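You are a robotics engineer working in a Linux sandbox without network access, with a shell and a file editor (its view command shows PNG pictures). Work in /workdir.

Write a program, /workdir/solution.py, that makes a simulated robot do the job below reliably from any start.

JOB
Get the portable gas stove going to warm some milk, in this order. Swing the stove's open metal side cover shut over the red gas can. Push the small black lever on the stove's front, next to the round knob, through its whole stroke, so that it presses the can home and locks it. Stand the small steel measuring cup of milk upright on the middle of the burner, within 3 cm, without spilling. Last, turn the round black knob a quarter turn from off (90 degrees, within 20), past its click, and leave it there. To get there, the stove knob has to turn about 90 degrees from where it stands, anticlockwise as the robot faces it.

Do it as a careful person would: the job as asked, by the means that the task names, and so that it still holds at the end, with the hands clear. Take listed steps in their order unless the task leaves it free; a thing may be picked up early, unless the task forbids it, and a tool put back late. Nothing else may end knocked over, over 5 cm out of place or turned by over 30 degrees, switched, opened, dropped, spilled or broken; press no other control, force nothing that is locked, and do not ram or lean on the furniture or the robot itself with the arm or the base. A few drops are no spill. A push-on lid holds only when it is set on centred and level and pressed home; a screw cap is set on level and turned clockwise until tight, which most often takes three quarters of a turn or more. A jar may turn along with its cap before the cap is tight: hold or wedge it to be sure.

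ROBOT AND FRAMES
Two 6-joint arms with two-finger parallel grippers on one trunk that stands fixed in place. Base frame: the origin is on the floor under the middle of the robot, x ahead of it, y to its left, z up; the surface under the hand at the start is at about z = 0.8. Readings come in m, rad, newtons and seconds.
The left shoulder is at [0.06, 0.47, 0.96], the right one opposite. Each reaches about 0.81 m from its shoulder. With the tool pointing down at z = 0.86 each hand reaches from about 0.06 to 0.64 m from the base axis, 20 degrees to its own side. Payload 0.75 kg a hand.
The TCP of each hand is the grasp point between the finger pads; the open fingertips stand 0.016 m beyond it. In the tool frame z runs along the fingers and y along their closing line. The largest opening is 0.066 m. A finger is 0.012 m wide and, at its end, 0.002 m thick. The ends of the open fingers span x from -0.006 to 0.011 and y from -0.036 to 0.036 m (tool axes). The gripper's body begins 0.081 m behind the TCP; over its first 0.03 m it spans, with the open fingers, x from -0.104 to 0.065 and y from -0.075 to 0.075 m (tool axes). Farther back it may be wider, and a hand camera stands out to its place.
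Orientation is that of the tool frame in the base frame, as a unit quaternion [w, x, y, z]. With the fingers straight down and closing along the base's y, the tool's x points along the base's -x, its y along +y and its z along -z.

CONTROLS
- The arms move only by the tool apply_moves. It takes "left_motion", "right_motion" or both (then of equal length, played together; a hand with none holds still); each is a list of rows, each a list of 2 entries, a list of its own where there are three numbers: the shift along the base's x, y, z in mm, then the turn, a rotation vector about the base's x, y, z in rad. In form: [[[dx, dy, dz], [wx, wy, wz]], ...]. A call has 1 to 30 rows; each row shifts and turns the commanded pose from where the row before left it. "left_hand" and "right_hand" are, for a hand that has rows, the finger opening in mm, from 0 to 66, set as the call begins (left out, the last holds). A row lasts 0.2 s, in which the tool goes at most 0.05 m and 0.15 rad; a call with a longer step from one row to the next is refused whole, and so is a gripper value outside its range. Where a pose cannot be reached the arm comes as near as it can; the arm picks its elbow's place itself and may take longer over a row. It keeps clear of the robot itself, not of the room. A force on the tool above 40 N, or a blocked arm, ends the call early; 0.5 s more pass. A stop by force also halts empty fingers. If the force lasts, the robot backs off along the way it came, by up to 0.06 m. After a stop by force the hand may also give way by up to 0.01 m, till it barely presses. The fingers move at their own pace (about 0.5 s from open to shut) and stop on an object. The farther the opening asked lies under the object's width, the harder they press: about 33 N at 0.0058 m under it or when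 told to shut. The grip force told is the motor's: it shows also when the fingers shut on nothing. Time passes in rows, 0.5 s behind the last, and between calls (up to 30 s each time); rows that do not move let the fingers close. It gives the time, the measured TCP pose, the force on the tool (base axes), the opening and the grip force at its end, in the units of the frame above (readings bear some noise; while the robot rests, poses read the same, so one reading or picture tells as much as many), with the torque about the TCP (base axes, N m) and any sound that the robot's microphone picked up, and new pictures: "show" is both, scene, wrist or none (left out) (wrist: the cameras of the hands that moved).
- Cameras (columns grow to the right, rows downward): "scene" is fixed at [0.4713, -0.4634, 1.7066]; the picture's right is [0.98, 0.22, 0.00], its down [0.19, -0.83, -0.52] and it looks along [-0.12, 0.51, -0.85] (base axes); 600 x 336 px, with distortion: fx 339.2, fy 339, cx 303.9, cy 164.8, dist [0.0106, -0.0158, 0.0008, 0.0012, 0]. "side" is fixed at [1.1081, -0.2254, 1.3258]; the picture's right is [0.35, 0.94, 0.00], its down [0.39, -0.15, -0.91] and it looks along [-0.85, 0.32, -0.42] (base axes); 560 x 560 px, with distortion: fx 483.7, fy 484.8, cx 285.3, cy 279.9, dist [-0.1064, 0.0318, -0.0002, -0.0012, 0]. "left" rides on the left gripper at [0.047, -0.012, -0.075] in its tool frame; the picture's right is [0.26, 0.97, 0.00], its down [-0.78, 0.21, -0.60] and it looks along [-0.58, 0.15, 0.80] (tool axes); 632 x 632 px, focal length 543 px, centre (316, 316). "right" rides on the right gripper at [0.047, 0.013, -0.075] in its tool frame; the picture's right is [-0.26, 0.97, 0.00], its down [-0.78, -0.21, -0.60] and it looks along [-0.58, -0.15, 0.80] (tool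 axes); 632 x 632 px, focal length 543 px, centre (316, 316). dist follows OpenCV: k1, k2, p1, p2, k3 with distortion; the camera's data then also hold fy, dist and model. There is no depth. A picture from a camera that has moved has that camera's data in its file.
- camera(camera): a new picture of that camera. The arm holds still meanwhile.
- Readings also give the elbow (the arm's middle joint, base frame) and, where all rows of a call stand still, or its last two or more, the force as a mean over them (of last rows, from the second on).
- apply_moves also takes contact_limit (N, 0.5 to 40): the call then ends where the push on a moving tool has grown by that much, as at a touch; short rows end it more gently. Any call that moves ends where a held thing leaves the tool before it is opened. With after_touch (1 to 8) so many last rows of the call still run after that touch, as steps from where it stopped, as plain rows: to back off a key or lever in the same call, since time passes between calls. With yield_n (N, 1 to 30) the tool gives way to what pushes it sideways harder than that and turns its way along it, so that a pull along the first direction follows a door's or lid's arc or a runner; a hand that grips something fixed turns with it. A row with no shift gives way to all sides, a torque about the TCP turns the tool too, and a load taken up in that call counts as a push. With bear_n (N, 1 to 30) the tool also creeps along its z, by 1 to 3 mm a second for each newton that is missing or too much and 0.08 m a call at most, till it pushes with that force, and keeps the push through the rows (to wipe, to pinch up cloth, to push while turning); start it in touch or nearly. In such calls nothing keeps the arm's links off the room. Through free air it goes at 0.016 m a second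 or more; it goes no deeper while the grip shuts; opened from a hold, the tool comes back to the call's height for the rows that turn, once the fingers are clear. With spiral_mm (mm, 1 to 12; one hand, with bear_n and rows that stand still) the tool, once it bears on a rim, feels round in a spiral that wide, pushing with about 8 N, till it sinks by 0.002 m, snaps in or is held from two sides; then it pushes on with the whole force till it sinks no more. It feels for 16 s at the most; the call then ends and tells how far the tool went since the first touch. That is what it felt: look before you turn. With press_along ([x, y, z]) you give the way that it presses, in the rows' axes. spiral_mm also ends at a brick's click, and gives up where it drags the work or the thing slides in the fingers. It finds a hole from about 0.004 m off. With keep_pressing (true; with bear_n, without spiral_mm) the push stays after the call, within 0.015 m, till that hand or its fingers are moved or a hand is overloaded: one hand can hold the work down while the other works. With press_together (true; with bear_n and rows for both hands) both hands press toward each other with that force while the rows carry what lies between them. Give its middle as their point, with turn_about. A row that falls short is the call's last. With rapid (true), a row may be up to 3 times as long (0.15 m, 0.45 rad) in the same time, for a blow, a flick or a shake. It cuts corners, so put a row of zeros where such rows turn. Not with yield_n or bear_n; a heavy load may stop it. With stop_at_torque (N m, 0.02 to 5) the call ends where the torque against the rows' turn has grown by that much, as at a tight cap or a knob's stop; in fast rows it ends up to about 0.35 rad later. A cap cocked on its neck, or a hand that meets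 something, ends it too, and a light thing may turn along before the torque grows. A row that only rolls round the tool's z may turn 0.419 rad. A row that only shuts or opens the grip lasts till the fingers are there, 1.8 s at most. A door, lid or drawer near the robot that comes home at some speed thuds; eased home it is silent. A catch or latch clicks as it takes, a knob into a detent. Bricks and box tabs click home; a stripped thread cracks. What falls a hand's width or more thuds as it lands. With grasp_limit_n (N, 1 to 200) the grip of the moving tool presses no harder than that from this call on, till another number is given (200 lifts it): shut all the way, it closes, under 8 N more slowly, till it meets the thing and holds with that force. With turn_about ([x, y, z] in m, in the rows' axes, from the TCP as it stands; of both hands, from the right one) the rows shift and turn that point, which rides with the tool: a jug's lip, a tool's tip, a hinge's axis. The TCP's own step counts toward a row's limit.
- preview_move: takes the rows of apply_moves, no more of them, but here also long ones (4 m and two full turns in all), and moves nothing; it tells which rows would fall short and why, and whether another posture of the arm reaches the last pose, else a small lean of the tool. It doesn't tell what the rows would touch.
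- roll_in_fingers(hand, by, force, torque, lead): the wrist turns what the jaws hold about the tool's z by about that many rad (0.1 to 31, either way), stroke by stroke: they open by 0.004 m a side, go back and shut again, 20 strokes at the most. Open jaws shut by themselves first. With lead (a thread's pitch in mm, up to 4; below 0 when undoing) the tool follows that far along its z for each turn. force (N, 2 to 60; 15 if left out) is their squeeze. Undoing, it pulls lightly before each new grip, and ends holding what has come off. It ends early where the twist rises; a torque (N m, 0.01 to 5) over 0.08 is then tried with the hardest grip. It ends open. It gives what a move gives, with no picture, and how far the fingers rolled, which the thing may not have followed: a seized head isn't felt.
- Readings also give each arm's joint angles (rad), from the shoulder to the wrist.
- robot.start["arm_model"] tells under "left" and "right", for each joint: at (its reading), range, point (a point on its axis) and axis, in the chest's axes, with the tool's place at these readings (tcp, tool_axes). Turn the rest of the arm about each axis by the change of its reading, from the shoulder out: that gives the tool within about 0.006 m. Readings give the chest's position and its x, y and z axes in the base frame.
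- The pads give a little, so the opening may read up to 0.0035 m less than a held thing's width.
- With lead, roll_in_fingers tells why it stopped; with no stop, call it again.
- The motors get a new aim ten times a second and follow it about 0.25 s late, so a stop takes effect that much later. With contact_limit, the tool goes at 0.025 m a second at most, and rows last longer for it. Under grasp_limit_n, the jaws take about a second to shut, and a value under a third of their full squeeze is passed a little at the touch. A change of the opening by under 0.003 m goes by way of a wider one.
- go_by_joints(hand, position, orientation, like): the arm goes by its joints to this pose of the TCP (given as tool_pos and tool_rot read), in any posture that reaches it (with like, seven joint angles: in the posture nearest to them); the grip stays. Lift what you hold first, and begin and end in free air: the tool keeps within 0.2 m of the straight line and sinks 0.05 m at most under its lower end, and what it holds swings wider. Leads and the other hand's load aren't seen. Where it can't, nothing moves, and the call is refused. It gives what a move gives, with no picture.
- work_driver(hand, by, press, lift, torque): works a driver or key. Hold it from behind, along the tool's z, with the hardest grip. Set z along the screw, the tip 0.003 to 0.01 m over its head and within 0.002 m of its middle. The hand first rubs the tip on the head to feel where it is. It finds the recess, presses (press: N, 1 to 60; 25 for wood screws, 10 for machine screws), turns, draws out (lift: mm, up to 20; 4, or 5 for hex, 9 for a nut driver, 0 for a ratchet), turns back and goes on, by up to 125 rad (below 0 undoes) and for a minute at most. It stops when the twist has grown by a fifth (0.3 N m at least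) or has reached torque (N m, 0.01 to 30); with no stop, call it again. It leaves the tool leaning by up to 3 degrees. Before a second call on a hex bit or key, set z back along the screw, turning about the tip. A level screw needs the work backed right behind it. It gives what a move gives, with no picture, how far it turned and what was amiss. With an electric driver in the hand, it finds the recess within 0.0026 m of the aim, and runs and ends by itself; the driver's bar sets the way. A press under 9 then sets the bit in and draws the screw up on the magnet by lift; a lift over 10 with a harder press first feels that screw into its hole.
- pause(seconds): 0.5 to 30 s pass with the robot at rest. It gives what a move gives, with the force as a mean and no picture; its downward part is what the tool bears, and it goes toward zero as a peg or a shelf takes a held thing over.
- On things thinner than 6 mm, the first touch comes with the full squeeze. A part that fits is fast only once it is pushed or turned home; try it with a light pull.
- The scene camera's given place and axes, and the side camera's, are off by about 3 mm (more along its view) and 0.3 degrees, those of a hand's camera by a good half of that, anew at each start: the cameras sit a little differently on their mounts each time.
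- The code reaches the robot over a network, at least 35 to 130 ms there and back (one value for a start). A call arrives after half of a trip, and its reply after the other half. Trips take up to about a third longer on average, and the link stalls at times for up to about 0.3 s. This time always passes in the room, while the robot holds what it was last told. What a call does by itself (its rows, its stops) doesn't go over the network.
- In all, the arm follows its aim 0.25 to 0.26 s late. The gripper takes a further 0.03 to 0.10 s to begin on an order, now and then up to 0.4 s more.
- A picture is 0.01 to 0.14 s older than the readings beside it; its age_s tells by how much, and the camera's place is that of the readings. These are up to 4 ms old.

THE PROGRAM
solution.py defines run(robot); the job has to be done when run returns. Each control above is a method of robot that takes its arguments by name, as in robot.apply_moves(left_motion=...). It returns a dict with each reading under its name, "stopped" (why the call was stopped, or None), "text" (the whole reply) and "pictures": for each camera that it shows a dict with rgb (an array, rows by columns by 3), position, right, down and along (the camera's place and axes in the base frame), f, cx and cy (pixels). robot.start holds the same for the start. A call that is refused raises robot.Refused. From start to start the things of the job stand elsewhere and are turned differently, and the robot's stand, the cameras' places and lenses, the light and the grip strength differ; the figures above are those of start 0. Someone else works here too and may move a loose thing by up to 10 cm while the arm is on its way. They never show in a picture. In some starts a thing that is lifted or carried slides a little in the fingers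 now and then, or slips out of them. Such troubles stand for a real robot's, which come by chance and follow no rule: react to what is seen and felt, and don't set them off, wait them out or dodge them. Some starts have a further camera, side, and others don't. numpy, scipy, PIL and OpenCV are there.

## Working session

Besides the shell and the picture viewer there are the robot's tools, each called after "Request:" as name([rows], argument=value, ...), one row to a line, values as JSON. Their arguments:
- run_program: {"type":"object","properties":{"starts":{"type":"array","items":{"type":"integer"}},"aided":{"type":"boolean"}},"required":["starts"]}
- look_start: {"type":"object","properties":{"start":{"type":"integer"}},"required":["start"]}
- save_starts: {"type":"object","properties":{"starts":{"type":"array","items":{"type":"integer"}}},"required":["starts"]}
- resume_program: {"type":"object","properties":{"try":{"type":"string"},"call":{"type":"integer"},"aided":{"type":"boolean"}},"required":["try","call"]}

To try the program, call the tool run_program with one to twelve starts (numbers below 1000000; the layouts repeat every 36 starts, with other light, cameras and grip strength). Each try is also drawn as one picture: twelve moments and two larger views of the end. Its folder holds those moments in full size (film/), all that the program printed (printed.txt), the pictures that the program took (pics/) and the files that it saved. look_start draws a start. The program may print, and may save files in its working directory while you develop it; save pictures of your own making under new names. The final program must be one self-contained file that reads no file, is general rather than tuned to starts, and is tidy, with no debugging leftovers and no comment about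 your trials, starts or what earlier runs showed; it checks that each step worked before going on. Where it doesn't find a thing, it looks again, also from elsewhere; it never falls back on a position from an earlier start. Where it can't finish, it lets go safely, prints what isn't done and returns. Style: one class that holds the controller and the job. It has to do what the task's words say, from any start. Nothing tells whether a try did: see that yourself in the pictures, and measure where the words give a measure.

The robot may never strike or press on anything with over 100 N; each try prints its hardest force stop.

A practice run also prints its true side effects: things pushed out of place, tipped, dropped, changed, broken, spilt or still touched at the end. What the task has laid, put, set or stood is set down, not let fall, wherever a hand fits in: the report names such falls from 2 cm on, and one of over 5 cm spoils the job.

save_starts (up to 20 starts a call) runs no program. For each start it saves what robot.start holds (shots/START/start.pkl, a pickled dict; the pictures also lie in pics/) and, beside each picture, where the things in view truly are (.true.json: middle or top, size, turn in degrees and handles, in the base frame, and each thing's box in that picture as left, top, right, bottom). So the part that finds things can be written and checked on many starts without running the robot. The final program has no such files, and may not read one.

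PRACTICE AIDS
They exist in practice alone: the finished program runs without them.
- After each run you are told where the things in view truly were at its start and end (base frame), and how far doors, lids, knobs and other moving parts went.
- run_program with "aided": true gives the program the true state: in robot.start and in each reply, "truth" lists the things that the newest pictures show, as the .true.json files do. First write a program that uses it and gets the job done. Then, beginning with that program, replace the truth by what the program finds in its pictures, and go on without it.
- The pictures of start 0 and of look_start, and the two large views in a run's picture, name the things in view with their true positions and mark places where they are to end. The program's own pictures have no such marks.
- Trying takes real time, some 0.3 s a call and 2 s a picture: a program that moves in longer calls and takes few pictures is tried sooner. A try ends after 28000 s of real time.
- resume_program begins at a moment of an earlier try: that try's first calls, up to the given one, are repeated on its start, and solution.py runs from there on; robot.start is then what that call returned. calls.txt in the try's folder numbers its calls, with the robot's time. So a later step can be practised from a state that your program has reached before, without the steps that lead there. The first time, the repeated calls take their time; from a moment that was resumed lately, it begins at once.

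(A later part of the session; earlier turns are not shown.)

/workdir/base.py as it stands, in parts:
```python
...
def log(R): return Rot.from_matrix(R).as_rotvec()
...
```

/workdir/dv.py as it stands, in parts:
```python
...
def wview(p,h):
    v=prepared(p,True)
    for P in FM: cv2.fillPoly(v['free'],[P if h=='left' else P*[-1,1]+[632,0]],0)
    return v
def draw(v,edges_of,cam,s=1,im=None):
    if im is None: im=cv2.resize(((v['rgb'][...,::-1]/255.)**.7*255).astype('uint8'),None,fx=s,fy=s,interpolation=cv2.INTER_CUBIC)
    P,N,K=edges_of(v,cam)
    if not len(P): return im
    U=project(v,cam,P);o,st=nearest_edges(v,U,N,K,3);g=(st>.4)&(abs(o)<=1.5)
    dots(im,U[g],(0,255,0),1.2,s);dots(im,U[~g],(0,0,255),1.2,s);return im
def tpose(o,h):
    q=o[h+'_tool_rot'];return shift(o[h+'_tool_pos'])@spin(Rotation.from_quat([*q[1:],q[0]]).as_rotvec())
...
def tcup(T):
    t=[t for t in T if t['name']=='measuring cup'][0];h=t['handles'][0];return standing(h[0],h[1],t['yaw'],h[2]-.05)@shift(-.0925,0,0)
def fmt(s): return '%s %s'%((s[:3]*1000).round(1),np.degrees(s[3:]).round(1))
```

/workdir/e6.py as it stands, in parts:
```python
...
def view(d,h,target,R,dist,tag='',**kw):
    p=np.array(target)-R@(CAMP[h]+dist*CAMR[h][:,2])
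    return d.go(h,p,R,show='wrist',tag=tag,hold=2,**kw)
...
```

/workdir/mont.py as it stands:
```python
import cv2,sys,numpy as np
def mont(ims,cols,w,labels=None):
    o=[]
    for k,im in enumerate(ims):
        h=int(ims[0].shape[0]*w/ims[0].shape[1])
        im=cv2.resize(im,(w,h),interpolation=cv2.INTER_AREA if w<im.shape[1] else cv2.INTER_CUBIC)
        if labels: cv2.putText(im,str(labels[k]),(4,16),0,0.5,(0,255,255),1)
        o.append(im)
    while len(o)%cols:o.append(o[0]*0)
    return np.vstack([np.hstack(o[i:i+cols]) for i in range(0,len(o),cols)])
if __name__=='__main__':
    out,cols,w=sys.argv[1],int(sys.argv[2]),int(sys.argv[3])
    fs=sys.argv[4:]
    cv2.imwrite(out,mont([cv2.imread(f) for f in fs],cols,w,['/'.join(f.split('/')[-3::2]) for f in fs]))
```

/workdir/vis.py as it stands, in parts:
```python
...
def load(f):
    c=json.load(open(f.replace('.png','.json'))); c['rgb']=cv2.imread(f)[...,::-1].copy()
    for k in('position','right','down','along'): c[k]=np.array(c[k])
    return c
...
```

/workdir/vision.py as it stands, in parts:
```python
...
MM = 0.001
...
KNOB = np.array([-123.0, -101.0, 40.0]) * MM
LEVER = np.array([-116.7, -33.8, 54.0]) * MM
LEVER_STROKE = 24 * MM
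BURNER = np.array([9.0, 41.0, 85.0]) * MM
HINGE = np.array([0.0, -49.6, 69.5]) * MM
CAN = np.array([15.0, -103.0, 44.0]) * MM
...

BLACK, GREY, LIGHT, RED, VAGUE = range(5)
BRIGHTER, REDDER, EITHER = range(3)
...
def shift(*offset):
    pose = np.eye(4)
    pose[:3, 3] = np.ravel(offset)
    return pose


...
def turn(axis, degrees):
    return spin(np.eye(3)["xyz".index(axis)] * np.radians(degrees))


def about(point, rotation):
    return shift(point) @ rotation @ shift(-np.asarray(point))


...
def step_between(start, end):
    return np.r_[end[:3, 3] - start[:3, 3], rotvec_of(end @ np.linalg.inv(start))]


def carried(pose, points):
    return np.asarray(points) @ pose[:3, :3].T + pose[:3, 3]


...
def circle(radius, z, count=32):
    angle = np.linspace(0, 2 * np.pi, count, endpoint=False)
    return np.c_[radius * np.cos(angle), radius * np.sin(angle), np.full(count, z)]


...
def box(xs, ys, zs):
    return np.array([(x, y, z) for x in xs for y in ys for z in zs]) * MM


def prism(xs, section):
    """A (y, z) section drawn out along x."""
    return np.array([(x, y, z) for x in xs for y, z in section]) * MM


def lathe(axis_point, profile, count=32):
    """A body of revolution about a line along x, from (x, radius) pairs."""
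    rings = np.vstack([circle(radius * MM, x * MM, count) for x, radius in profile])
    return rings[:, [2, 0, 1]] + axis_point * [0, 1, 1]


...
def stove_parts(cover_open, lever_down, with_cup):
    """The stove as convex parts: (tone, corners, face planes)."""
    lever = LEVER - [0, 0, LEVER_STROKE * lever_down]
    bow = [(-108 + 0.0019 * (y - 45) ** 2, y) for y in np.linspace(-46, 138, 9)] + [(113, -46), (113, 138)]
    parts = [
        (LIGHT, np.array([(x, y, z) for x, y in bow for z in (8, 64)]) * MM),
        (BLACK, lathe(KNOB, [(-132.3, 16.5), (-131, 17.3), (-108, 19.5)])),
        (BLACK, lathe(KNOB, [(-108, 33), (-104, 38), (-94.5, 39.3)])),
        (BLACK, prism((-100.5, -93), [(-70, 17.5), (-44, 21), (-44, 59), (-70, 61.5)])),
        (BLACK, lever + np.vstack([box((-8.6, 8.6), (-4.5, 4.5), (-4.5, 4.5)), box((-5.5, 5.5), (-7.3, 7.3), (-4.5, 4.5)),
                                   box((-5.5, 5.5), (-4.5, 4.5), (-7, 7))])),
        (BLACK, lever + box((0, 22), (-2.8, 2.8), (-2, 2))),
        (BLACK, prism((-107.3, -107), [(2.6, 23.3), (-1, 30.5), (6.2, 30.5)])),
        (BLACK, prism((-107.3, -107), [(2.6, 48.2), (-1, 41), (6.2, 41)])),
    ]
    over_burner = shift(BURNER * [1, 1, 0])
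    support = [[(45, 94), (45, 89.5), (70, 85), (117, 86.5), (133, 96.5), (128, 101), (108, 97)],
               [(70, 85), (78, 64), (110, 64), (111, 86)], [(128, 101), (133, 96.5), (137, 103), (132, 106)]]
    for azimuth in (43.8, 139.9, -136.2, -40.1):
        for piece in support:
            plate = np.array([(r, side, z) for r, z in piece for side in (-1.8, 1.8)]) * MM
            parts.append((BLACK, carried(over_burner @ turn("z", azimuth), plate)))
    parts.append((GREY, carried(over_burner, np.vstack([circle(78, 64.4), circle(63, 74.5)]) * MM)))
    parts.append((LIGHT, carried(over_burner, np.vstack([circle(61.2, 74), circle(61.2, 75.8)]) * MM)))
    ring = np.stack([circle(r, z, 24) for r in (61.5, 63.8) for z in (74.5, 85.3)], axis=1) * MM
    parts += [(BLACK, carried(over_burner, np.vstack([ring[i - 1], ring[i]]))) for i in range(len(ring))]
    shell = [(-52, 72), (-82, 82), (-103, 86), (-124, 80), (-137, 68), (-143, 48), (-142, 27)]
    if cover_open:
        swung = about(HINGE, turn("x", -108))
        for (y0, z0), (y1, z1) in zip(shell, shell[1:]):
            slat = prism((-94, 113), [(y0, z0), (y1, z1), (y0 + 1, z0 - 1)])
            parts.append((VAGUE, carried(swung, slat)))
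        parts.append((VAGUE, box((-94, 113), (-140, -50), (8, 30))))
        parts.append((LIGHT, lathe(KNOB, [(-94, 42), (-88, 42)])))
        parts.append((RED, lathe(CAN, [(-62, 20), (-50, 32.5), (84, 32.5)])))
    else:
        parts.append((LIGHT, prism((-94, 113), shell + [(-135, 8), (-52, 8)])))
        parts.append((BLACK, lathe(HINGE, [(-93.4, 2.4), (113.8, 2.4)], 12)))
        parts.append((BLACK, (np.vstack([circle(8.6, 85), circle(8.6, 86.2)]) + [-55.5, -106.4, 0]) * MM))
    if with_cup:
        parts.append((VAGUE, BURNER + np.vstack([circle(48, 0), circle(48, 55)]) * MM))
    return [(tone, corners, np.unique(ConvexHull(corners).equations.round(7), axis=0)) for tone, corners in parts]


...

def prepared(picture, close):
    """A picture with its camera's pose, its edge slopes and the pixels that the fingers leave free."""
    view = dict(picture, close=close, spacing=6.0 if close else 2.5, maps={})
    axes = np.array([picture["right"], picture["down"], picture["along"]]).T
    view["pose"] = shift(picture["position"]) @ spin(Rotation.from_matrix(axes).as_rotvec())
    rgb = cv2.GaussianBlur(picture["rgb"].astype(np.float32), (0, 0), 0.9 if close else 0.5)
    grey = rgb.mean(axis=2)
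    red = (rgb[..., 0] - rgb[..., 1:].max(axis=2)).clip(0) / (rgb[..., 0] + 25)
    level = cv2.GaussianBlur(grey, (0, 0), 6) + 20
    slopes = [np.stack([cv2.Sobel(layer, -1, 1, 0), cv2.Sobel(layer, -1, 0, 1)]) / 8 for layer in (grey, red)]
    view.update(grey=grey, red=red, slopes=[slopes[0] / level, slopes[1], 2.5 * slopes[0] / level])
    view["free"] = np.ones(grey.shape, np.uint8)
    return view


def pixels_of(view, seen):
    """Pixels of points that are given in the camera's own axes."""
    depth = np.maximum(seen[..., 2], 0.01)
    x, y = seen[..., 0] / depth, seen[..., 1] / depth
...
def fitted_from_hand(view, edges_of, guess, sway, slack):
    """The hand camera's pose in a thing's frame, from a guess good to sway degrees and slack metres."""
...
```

View /workdir/start0/pics/000_scene.png

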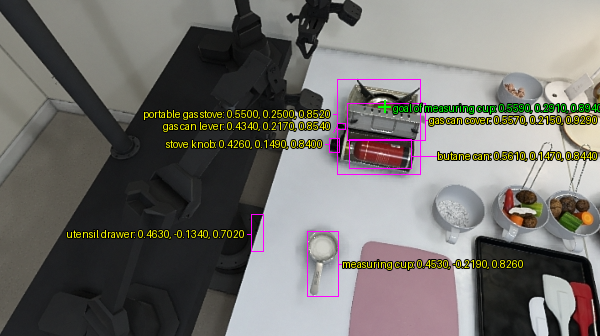

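View /workdir/start0/pics/000_left.png

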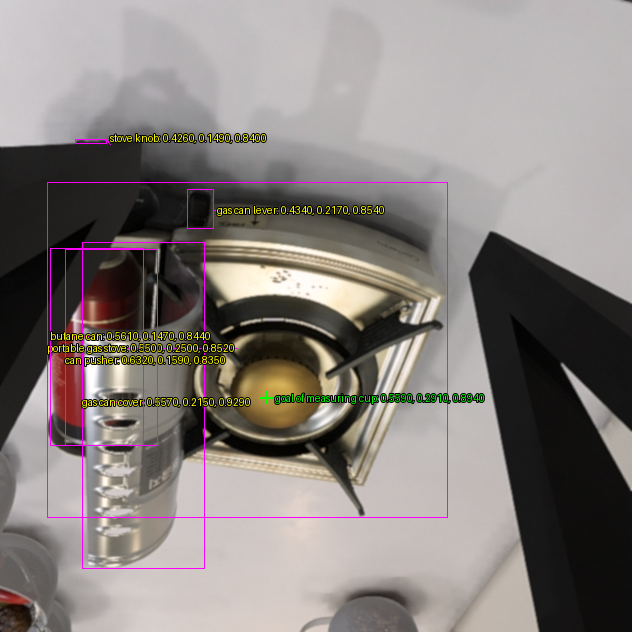

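```bash
cd /workdir && python3 - <<'E'
s=open('vision.py').read()
a=s.index('    lever = LEVER - [0, 0, LEVER_STROKE * lever_down]');b=s.index('    if with_cup:')
new='''    lever = LEVER - [0, 0, LEVER_STROKE * lever_down]
    bow = [(-107 + 0.0019 * (y - 45) ** 2, y) for y in np.linspace(-46, 138, 9)] + [(113, -46), (113, 138)]
    parts = [
        (LIGHT, np.array([(x, y, z) for x, y in bow for z in (8, 62)]) * MM),
        (BLACK, lathe(KNOB, [(-133.2, 17.3), (-108, 21.2)])),
        (BLACK, lathe(KNOB, [(-108, 33.2), (-104.1, 37.3), (-95.2, 39.3)])),
        (BLACK, prism((-100.5, -93), [(-70, 16.1), (-43.6, 19.3), (-43.6, 58.1), (-70, 60.5)])),
        (BLACK, lever + np.vstack([box((-9.5, 9.5), (-4.5, 4.5), (-4.5, 4.5)),
                                   box((-5.5, 5.5), (-6.7, 6.7), (-4.5, 4.5)),
                                   box((-5.5, 5.5), (-4.5, 4.5), (-6.6, 6.6))])),
        (BLACK, lever + box((0, 22), (-2.8, 2.8), (-2, 2))),
        (BLACK, prism((-108, -107.7), [(2.5, 22), (-0.7, 29), (5.7, 29)])),
        (BLACK, prism((-108, -107.7), [(2.5, 47.1), (-0.7, 40.1), (5.7, 40.1)])),
    ]
    over_burner = shift(BURNER * [1, 1, 0])
    support = [[(45.7, 92.1), (46, 88), (71.6, 85.6), (115.7, 87.9), (133.5, 96.8), (128.6, 98.9), (108, 97)],
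               [(71.6, 85.6), (79.9, 63.1), (110.1, 64.7), (109.7, 86)],
               [(128.6, 98.9), (133.5, 96.8), (136.1, 102.3), (132.2, 104.1)]]
    for azimuth in (43.8, 139.2, -136.3, -40.7):
        for piece in support:
            plate = np.array([(r, side, z) for r, z in piece for side in (-1.8, 1.8)]) * MM
            parts.append((BLACK, carried(over_burner @ turn("z", azimuth), plate)))
    parts.append((GREY, carried(over_burner, np.vstack([circle(78.4, 63.1), circle(63.2, 74.7)]) * MM)))
    parts.append((LIGHT, carried(over_burner, np.vstack([circle(62.3, 72, 24), circle(62.3, 75.5, 24)]) * MM)))
    ring = np.stack([circle(r, z, 24) for r in (62.5, 64.5) for z in (73.8, 85.2)], axis=1) * MM
    parts += [(BLACK, carried(over_burner, np.vstack([ring[i - 1], ring[i]]))) for i in range(len(ring))]
    shell = [(-52, 71), (-82, 81), (-103, 84), (-124, 78), (-137, 67), (-143, 48), (-141, 18)]
    if cover_open:
        swung = about(HINGE, turn("x", -108))
        for (y0, z0), (y1, z1) in zip(shell, shell[1:]):
            slat = prism((-93, 113), [(y0, z0), (y1, z1), (y0 + 1, z0 - 1)])
            parts.append((VAGUE, carried(swung, slat)))
        parts.append((VAGUE, box((-93, 113), (-140, -50), (8, 30))))
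        parts.append((LIGHT, lathe(KNOB, [(-94, 42), (-88, 42)])))
        parts.append((RED, lathe(CAN, [(-62, 20), (-50, 32.5), (84, 32.5)])))
    else:
        parts.append((LIGHT, prism((-93, 113), shell + [(-135, 8), (-52, 8)])))
        parts.append((BLACK, lathe(HINGE, [(-94.4, 2.3), (113.6, 2.3)], 12)))
        hole = np.vstack([circle(8.9, -0.1), circle(8.9, 0.1)]) * MM
        parts.append((BLACK, carried(shift(np.array([-55.7, -106.9, 84.3]) * MM) @ turn("x", 5.5), hole)))
'''
s=s[:a]+new+s[b:]
s=s.replace('''def prepared(picture, close):
    """A picture with its camera's pose, its edge slopes and the pixels that the fingers leave free."""
''','''def prepared(picture, name):
    """A picture with its camera's pose, its edge slopes and the pixels that the open fingers leave free."""
    close = name in ("left", "right")
''').replace('''    view["free"] = np.ones(grey.shape, np.uint8)
''','''    view["free"] = np.ones(grey.shape, np.uint8)
    if close:
        for outline in FINGER_OUTLINES:
            cv2.fillPoly(view["free"], [np.array(outline)], 0)
        if name == "right":
            view["free"] = view["free"][:, ::-1].copy()
''').replace('''BLACK, GREY, LIGHT''','''# Where the left hand's open fingers stand in its camera's picture; the right hand's are mirrored.
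FINGER_OUTLINES = ([(0, 128), (165, 122), (165, 205), (0, 490)],
                   [(490, 212), (452, 272), (522, 632), (632, 632), (632, 280)])

BLACK, GREY, LIGHT''',1)
open('vision.py','w').write(s)
s=open('dv.py').read()
a=s.index('FM=');b=s.index('def draw')
open('dv.py','w').write(s[:a]+'wview=prepared\n'+s[b:])
E
cat > t2.py <<'E'
from dv import *
ims=[];lab=[]
for run in('008_start19','008_start9'):
  L=pickle.load(open(f'runs/{run}/log.pkl','rb'));n=0
  for o in L[1:]:
    try: C=tcup(o['truth'])
    except Exception: pass
    if 'right' not in o['pictures'] or 'left' in o['pictures']:continue
    v=wview(o['pictures']['right'],'right');E=cup_edges;t=time.time()
    cam,sc=fitted_from_hand(v,E,np.linalg.inv(C)@v['pose'],10,.015)
    T=tpose(o,'right');Tt=C@cam@np.linalg.inv(v['pose'])@T
    print(n,round(sc,2),fmt(step_between(T,Tt)),round(time.time()-t,1));n+=1
    ims.append(draw(v,E,cam));lab.append(n-1)
cv2.imwrite('v/a.png',mont(ims,4,480,lab))
E
python3 t2.py; python3 t.py
```

```text
0 0.86 [ 0.4  0.7 -0. ] [ 2.   4.1 -2. ] 0.1
1 0.86 [ 2.9  1.2 -0.2] [ 4.1  3.6 -2.5] 0.1
2 0.84 [5.8 1.1 2.9] [ 4.1  3.7 -2.9] 0.2
3 0.89 [ 1.8 -1.9 -0.8] [ 3.4  4.2 -2.6] 0.2
4 0.84 [ 2.1 -2.2  1.8] [ 2.3  4.8 -2.2] 0.2
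5 0.88 [ 3.9 -8.6  1.2] [ 3.3  4.4 -0.2] 0.1
6 0.89 [ 3.5 -8.9 -4.5] [ 2.3  4.1 -3.2] 0.1
7 0.86 [  7.6 -22.5  -3.8] [ 0.8  1.4 -5.6] 0.1
0 0.86 [ 5.4  3.1 -1. ] [-0.7 -0.3  0.3] 0.1
1 0.86 [ 3.2  4.3 -5.4] [ 0.  -0.7  0.2] 0.1
2 0.83 [ 2.2  4.5 -4.2] [-0.2 -0.9  0.1] 0.2
3 0.86 [ 2.2  4.  -4.1] [-0.2 -0.8  0.3] 0.2
4 0.85 [ 4.   2.1 -3.3] [-0.4 -0.2  0.2] 0.2
5 0.85 [ 4.8  4.5 -4.7] [-1.4  0.2 -0.7] 0.2
6 0.9 [ 4.7  0.4 -2.9] [ 0.2 -1.1  1.7] 0.1
7 0.88 [ 3.3  3.5 -1.8] [-0.3 -0.3  1.6] 0.1
0 0.69 [ 4.7 -4.1 -0.1] [ 3.5 -4.3 -3. ] 1.7
1 0.61 [ 2.1 -2.7 -1.1] [ 2.5 -4.9 -2.8] 1.0
2 0.56 [  3.1 -10.2  -0.9] [ 3.  -5.9 -6. ] 0.7
3 0.75 [ 3.6 -4.2 -2.3] [ 2.8 -4.7 -2.8] 0.6
4 0.77 [ 0.9 -5.2 -4.7] [ 2.3 -4.2 -1.6] 0.6
5 0.74 [  3.1 -11.2   2.2] [ 2.9 -5.7 -5.2] 0.5
6 0.64 [ -4.  -23.2   4.6] [ 3.6 -4.4 -6.8] 0.4
7 0.55 [ -0.1 -21.1  -0.5] [ 5.1 -4.7 -7.3] 0.4
8 0.47 [-12.9 -21.5  -4.9] [-1.3 -3.2 -8.6] 0.4
9 0.62 [  1.6 -20.    5.8] [ 1.5 -3.6 -6.6] 0.6
10 0.58 [ 1.5 -8.6  3.5] [ 3.3 -2.2 -8. ] 0.3
11 0.63 [ 2.7 -5.  -1.8] [ 3.1 -4.8 -6.1] 0.3
12 0.71 [ 2.5 -6.8 -1.8] [ 2.5 -5.1 -5. ] 0.5
13 0.68 [ 2.4 -4.5 -2.9] [ 4.  -3.8 -3.4] 0.8
14 0.68 [ 1.2 -4.3 -1. ] [ 4.8 -3.7 -4.9] 0.7
15 0.75 [ 1.6 -2.6 -1.4] [ 5.1 -3.7 -4. ] 0.6
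16 0.66 [-4.  -1.2 -6.9] [ 5.6 -2.8 -3.8] 0.7
17 0.64 [-9.2 -4.  -9.1] [ 6.5 -1.7 -5. ] 0.6
18 0.7 [ -1.5 -18.9   6.4] [ 3.3 -4.  -6.7] 0.6
19 0.7 [  4.6 -12.3   5. ] [ 3.4 -4.2 -4.8] 0.6
20 0.71 [5.5 0.4 6. ] [ 4.5 -3.3 -2.7] 0.3
0 0.63 [-0.8 -5.4  3.6] [-0.6 -0.3 -3.1] 0.7
1 0.59 [-3.7 -5.3 -0.3] [-0.2 -1.2 -3.3] 0.9
2 0.55 [-1.2 -2.4 -2.1] [ 0.5 -1.6 -3.7] 0.8
3 0.75 [-0.5 -0.5 -3.1] [-1.1 -1.  -3.5] 0.6
4 0.77 [-1.   0.4 -3.7] [-1.6 -1.  -3.4] 0.6
5 0.74 [-1.4 -2.9 -1.7] [ 0.8 -1.4 -3.5] 0.5
6 0.63 [-2.2 -4.  -1.6] [ 1.9 -0.7 -3.1] 0.5
7 0.55 [-4.2 -2.9  0.5] [ 0.3 -0.5 -3.5] 0.5
8 0.53 [-9.  -1.7 -2. ] [ 3.   0.8 -2.4] 0.5
9 0.65 [-1.2 -3.5 -1.7] [ 0.9  0.8 -3.3] 0.6
10 0.6 [4.1 6.6 2.4] [ 3.9 -2.4 -4.4] 0.3
11 0.66 [ 2.5 -1.3 -1. ] [ 0.3 -2.1 -3.5] 0.3
12 0.72 [-1.8 -1.8 -2.7] [-0.7 -1.3 -3.7] 0.5
13 0.71 [ 0.1 -1.1 -2.8] [-0.9 -0.9 -3.3] 0.7
14 0.67 [ 1.  -1.8 -1.6] [ 0.4 -1.7 -3.1] 0.7
15 0.69 [ 1.  -1.9 -1.7] [ 0.5 -1.7 -3.1] 0.6
16 0.67 [-0.1 -2.2 -3. ] [-0.  -2.6 -2.6] 0.6
17 0.64 [ 0.8  0.3 -1.1] [ 2.1 -2.5 -1.8] 0.5
18 0.66 [-2.4 -3.   1. ] [ 1.5 -0.3 -3.2] 0.6
19 0.64 [-2.1 -4.3 -4.9] [ 1.1 -1.2 -3. ] 0.6
20 0.75 [-0.3 -0.9 -0.2] [-0.2 -0.9 -3.2] 0.3
```

View /workdir/v/a.png

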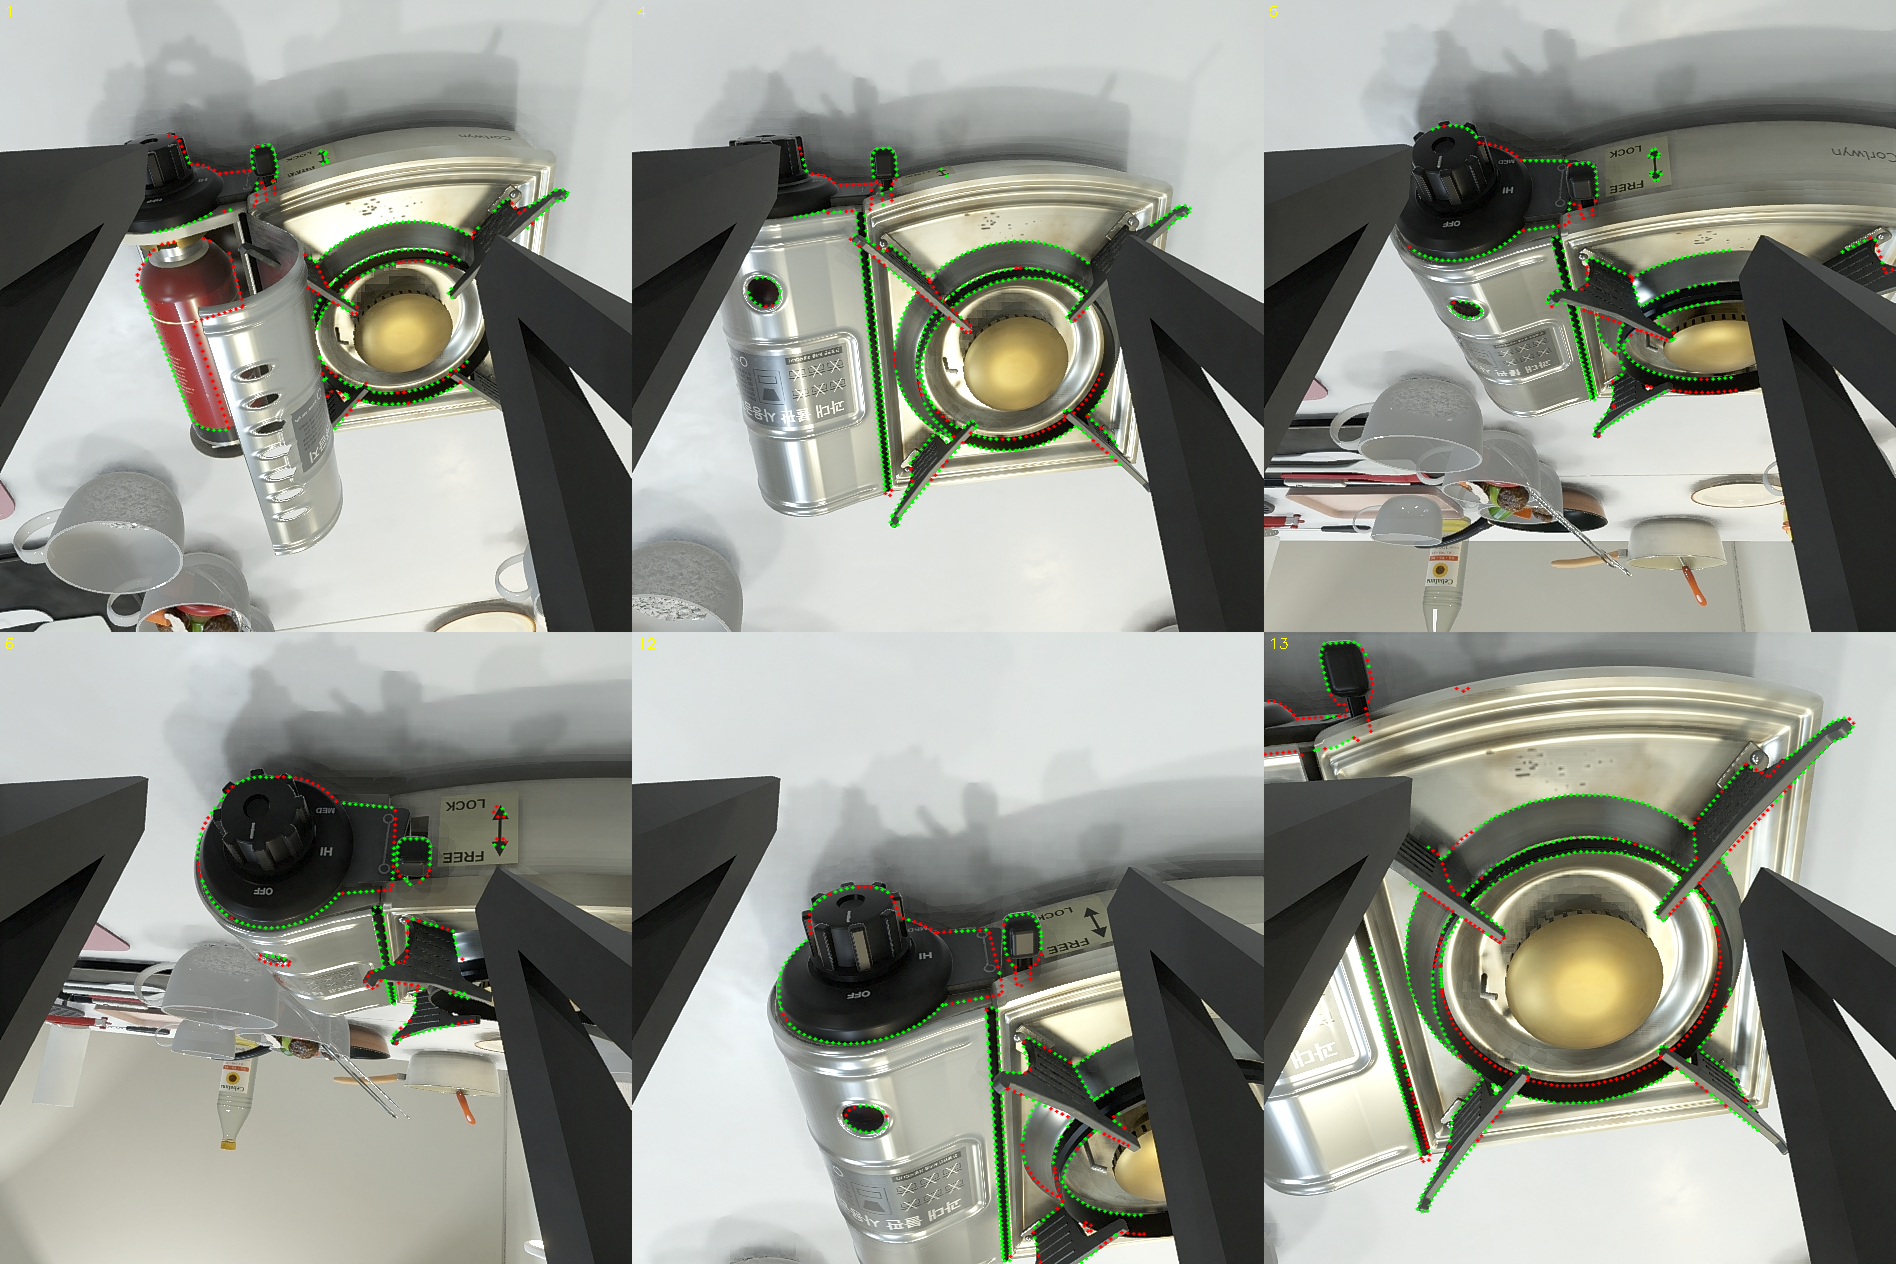

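```bash
cd /workdir && sed -i 's#v/a.png#v/b.png#' t2.py && python3 t2.py >/dev/null
```

```text
(no output)
```

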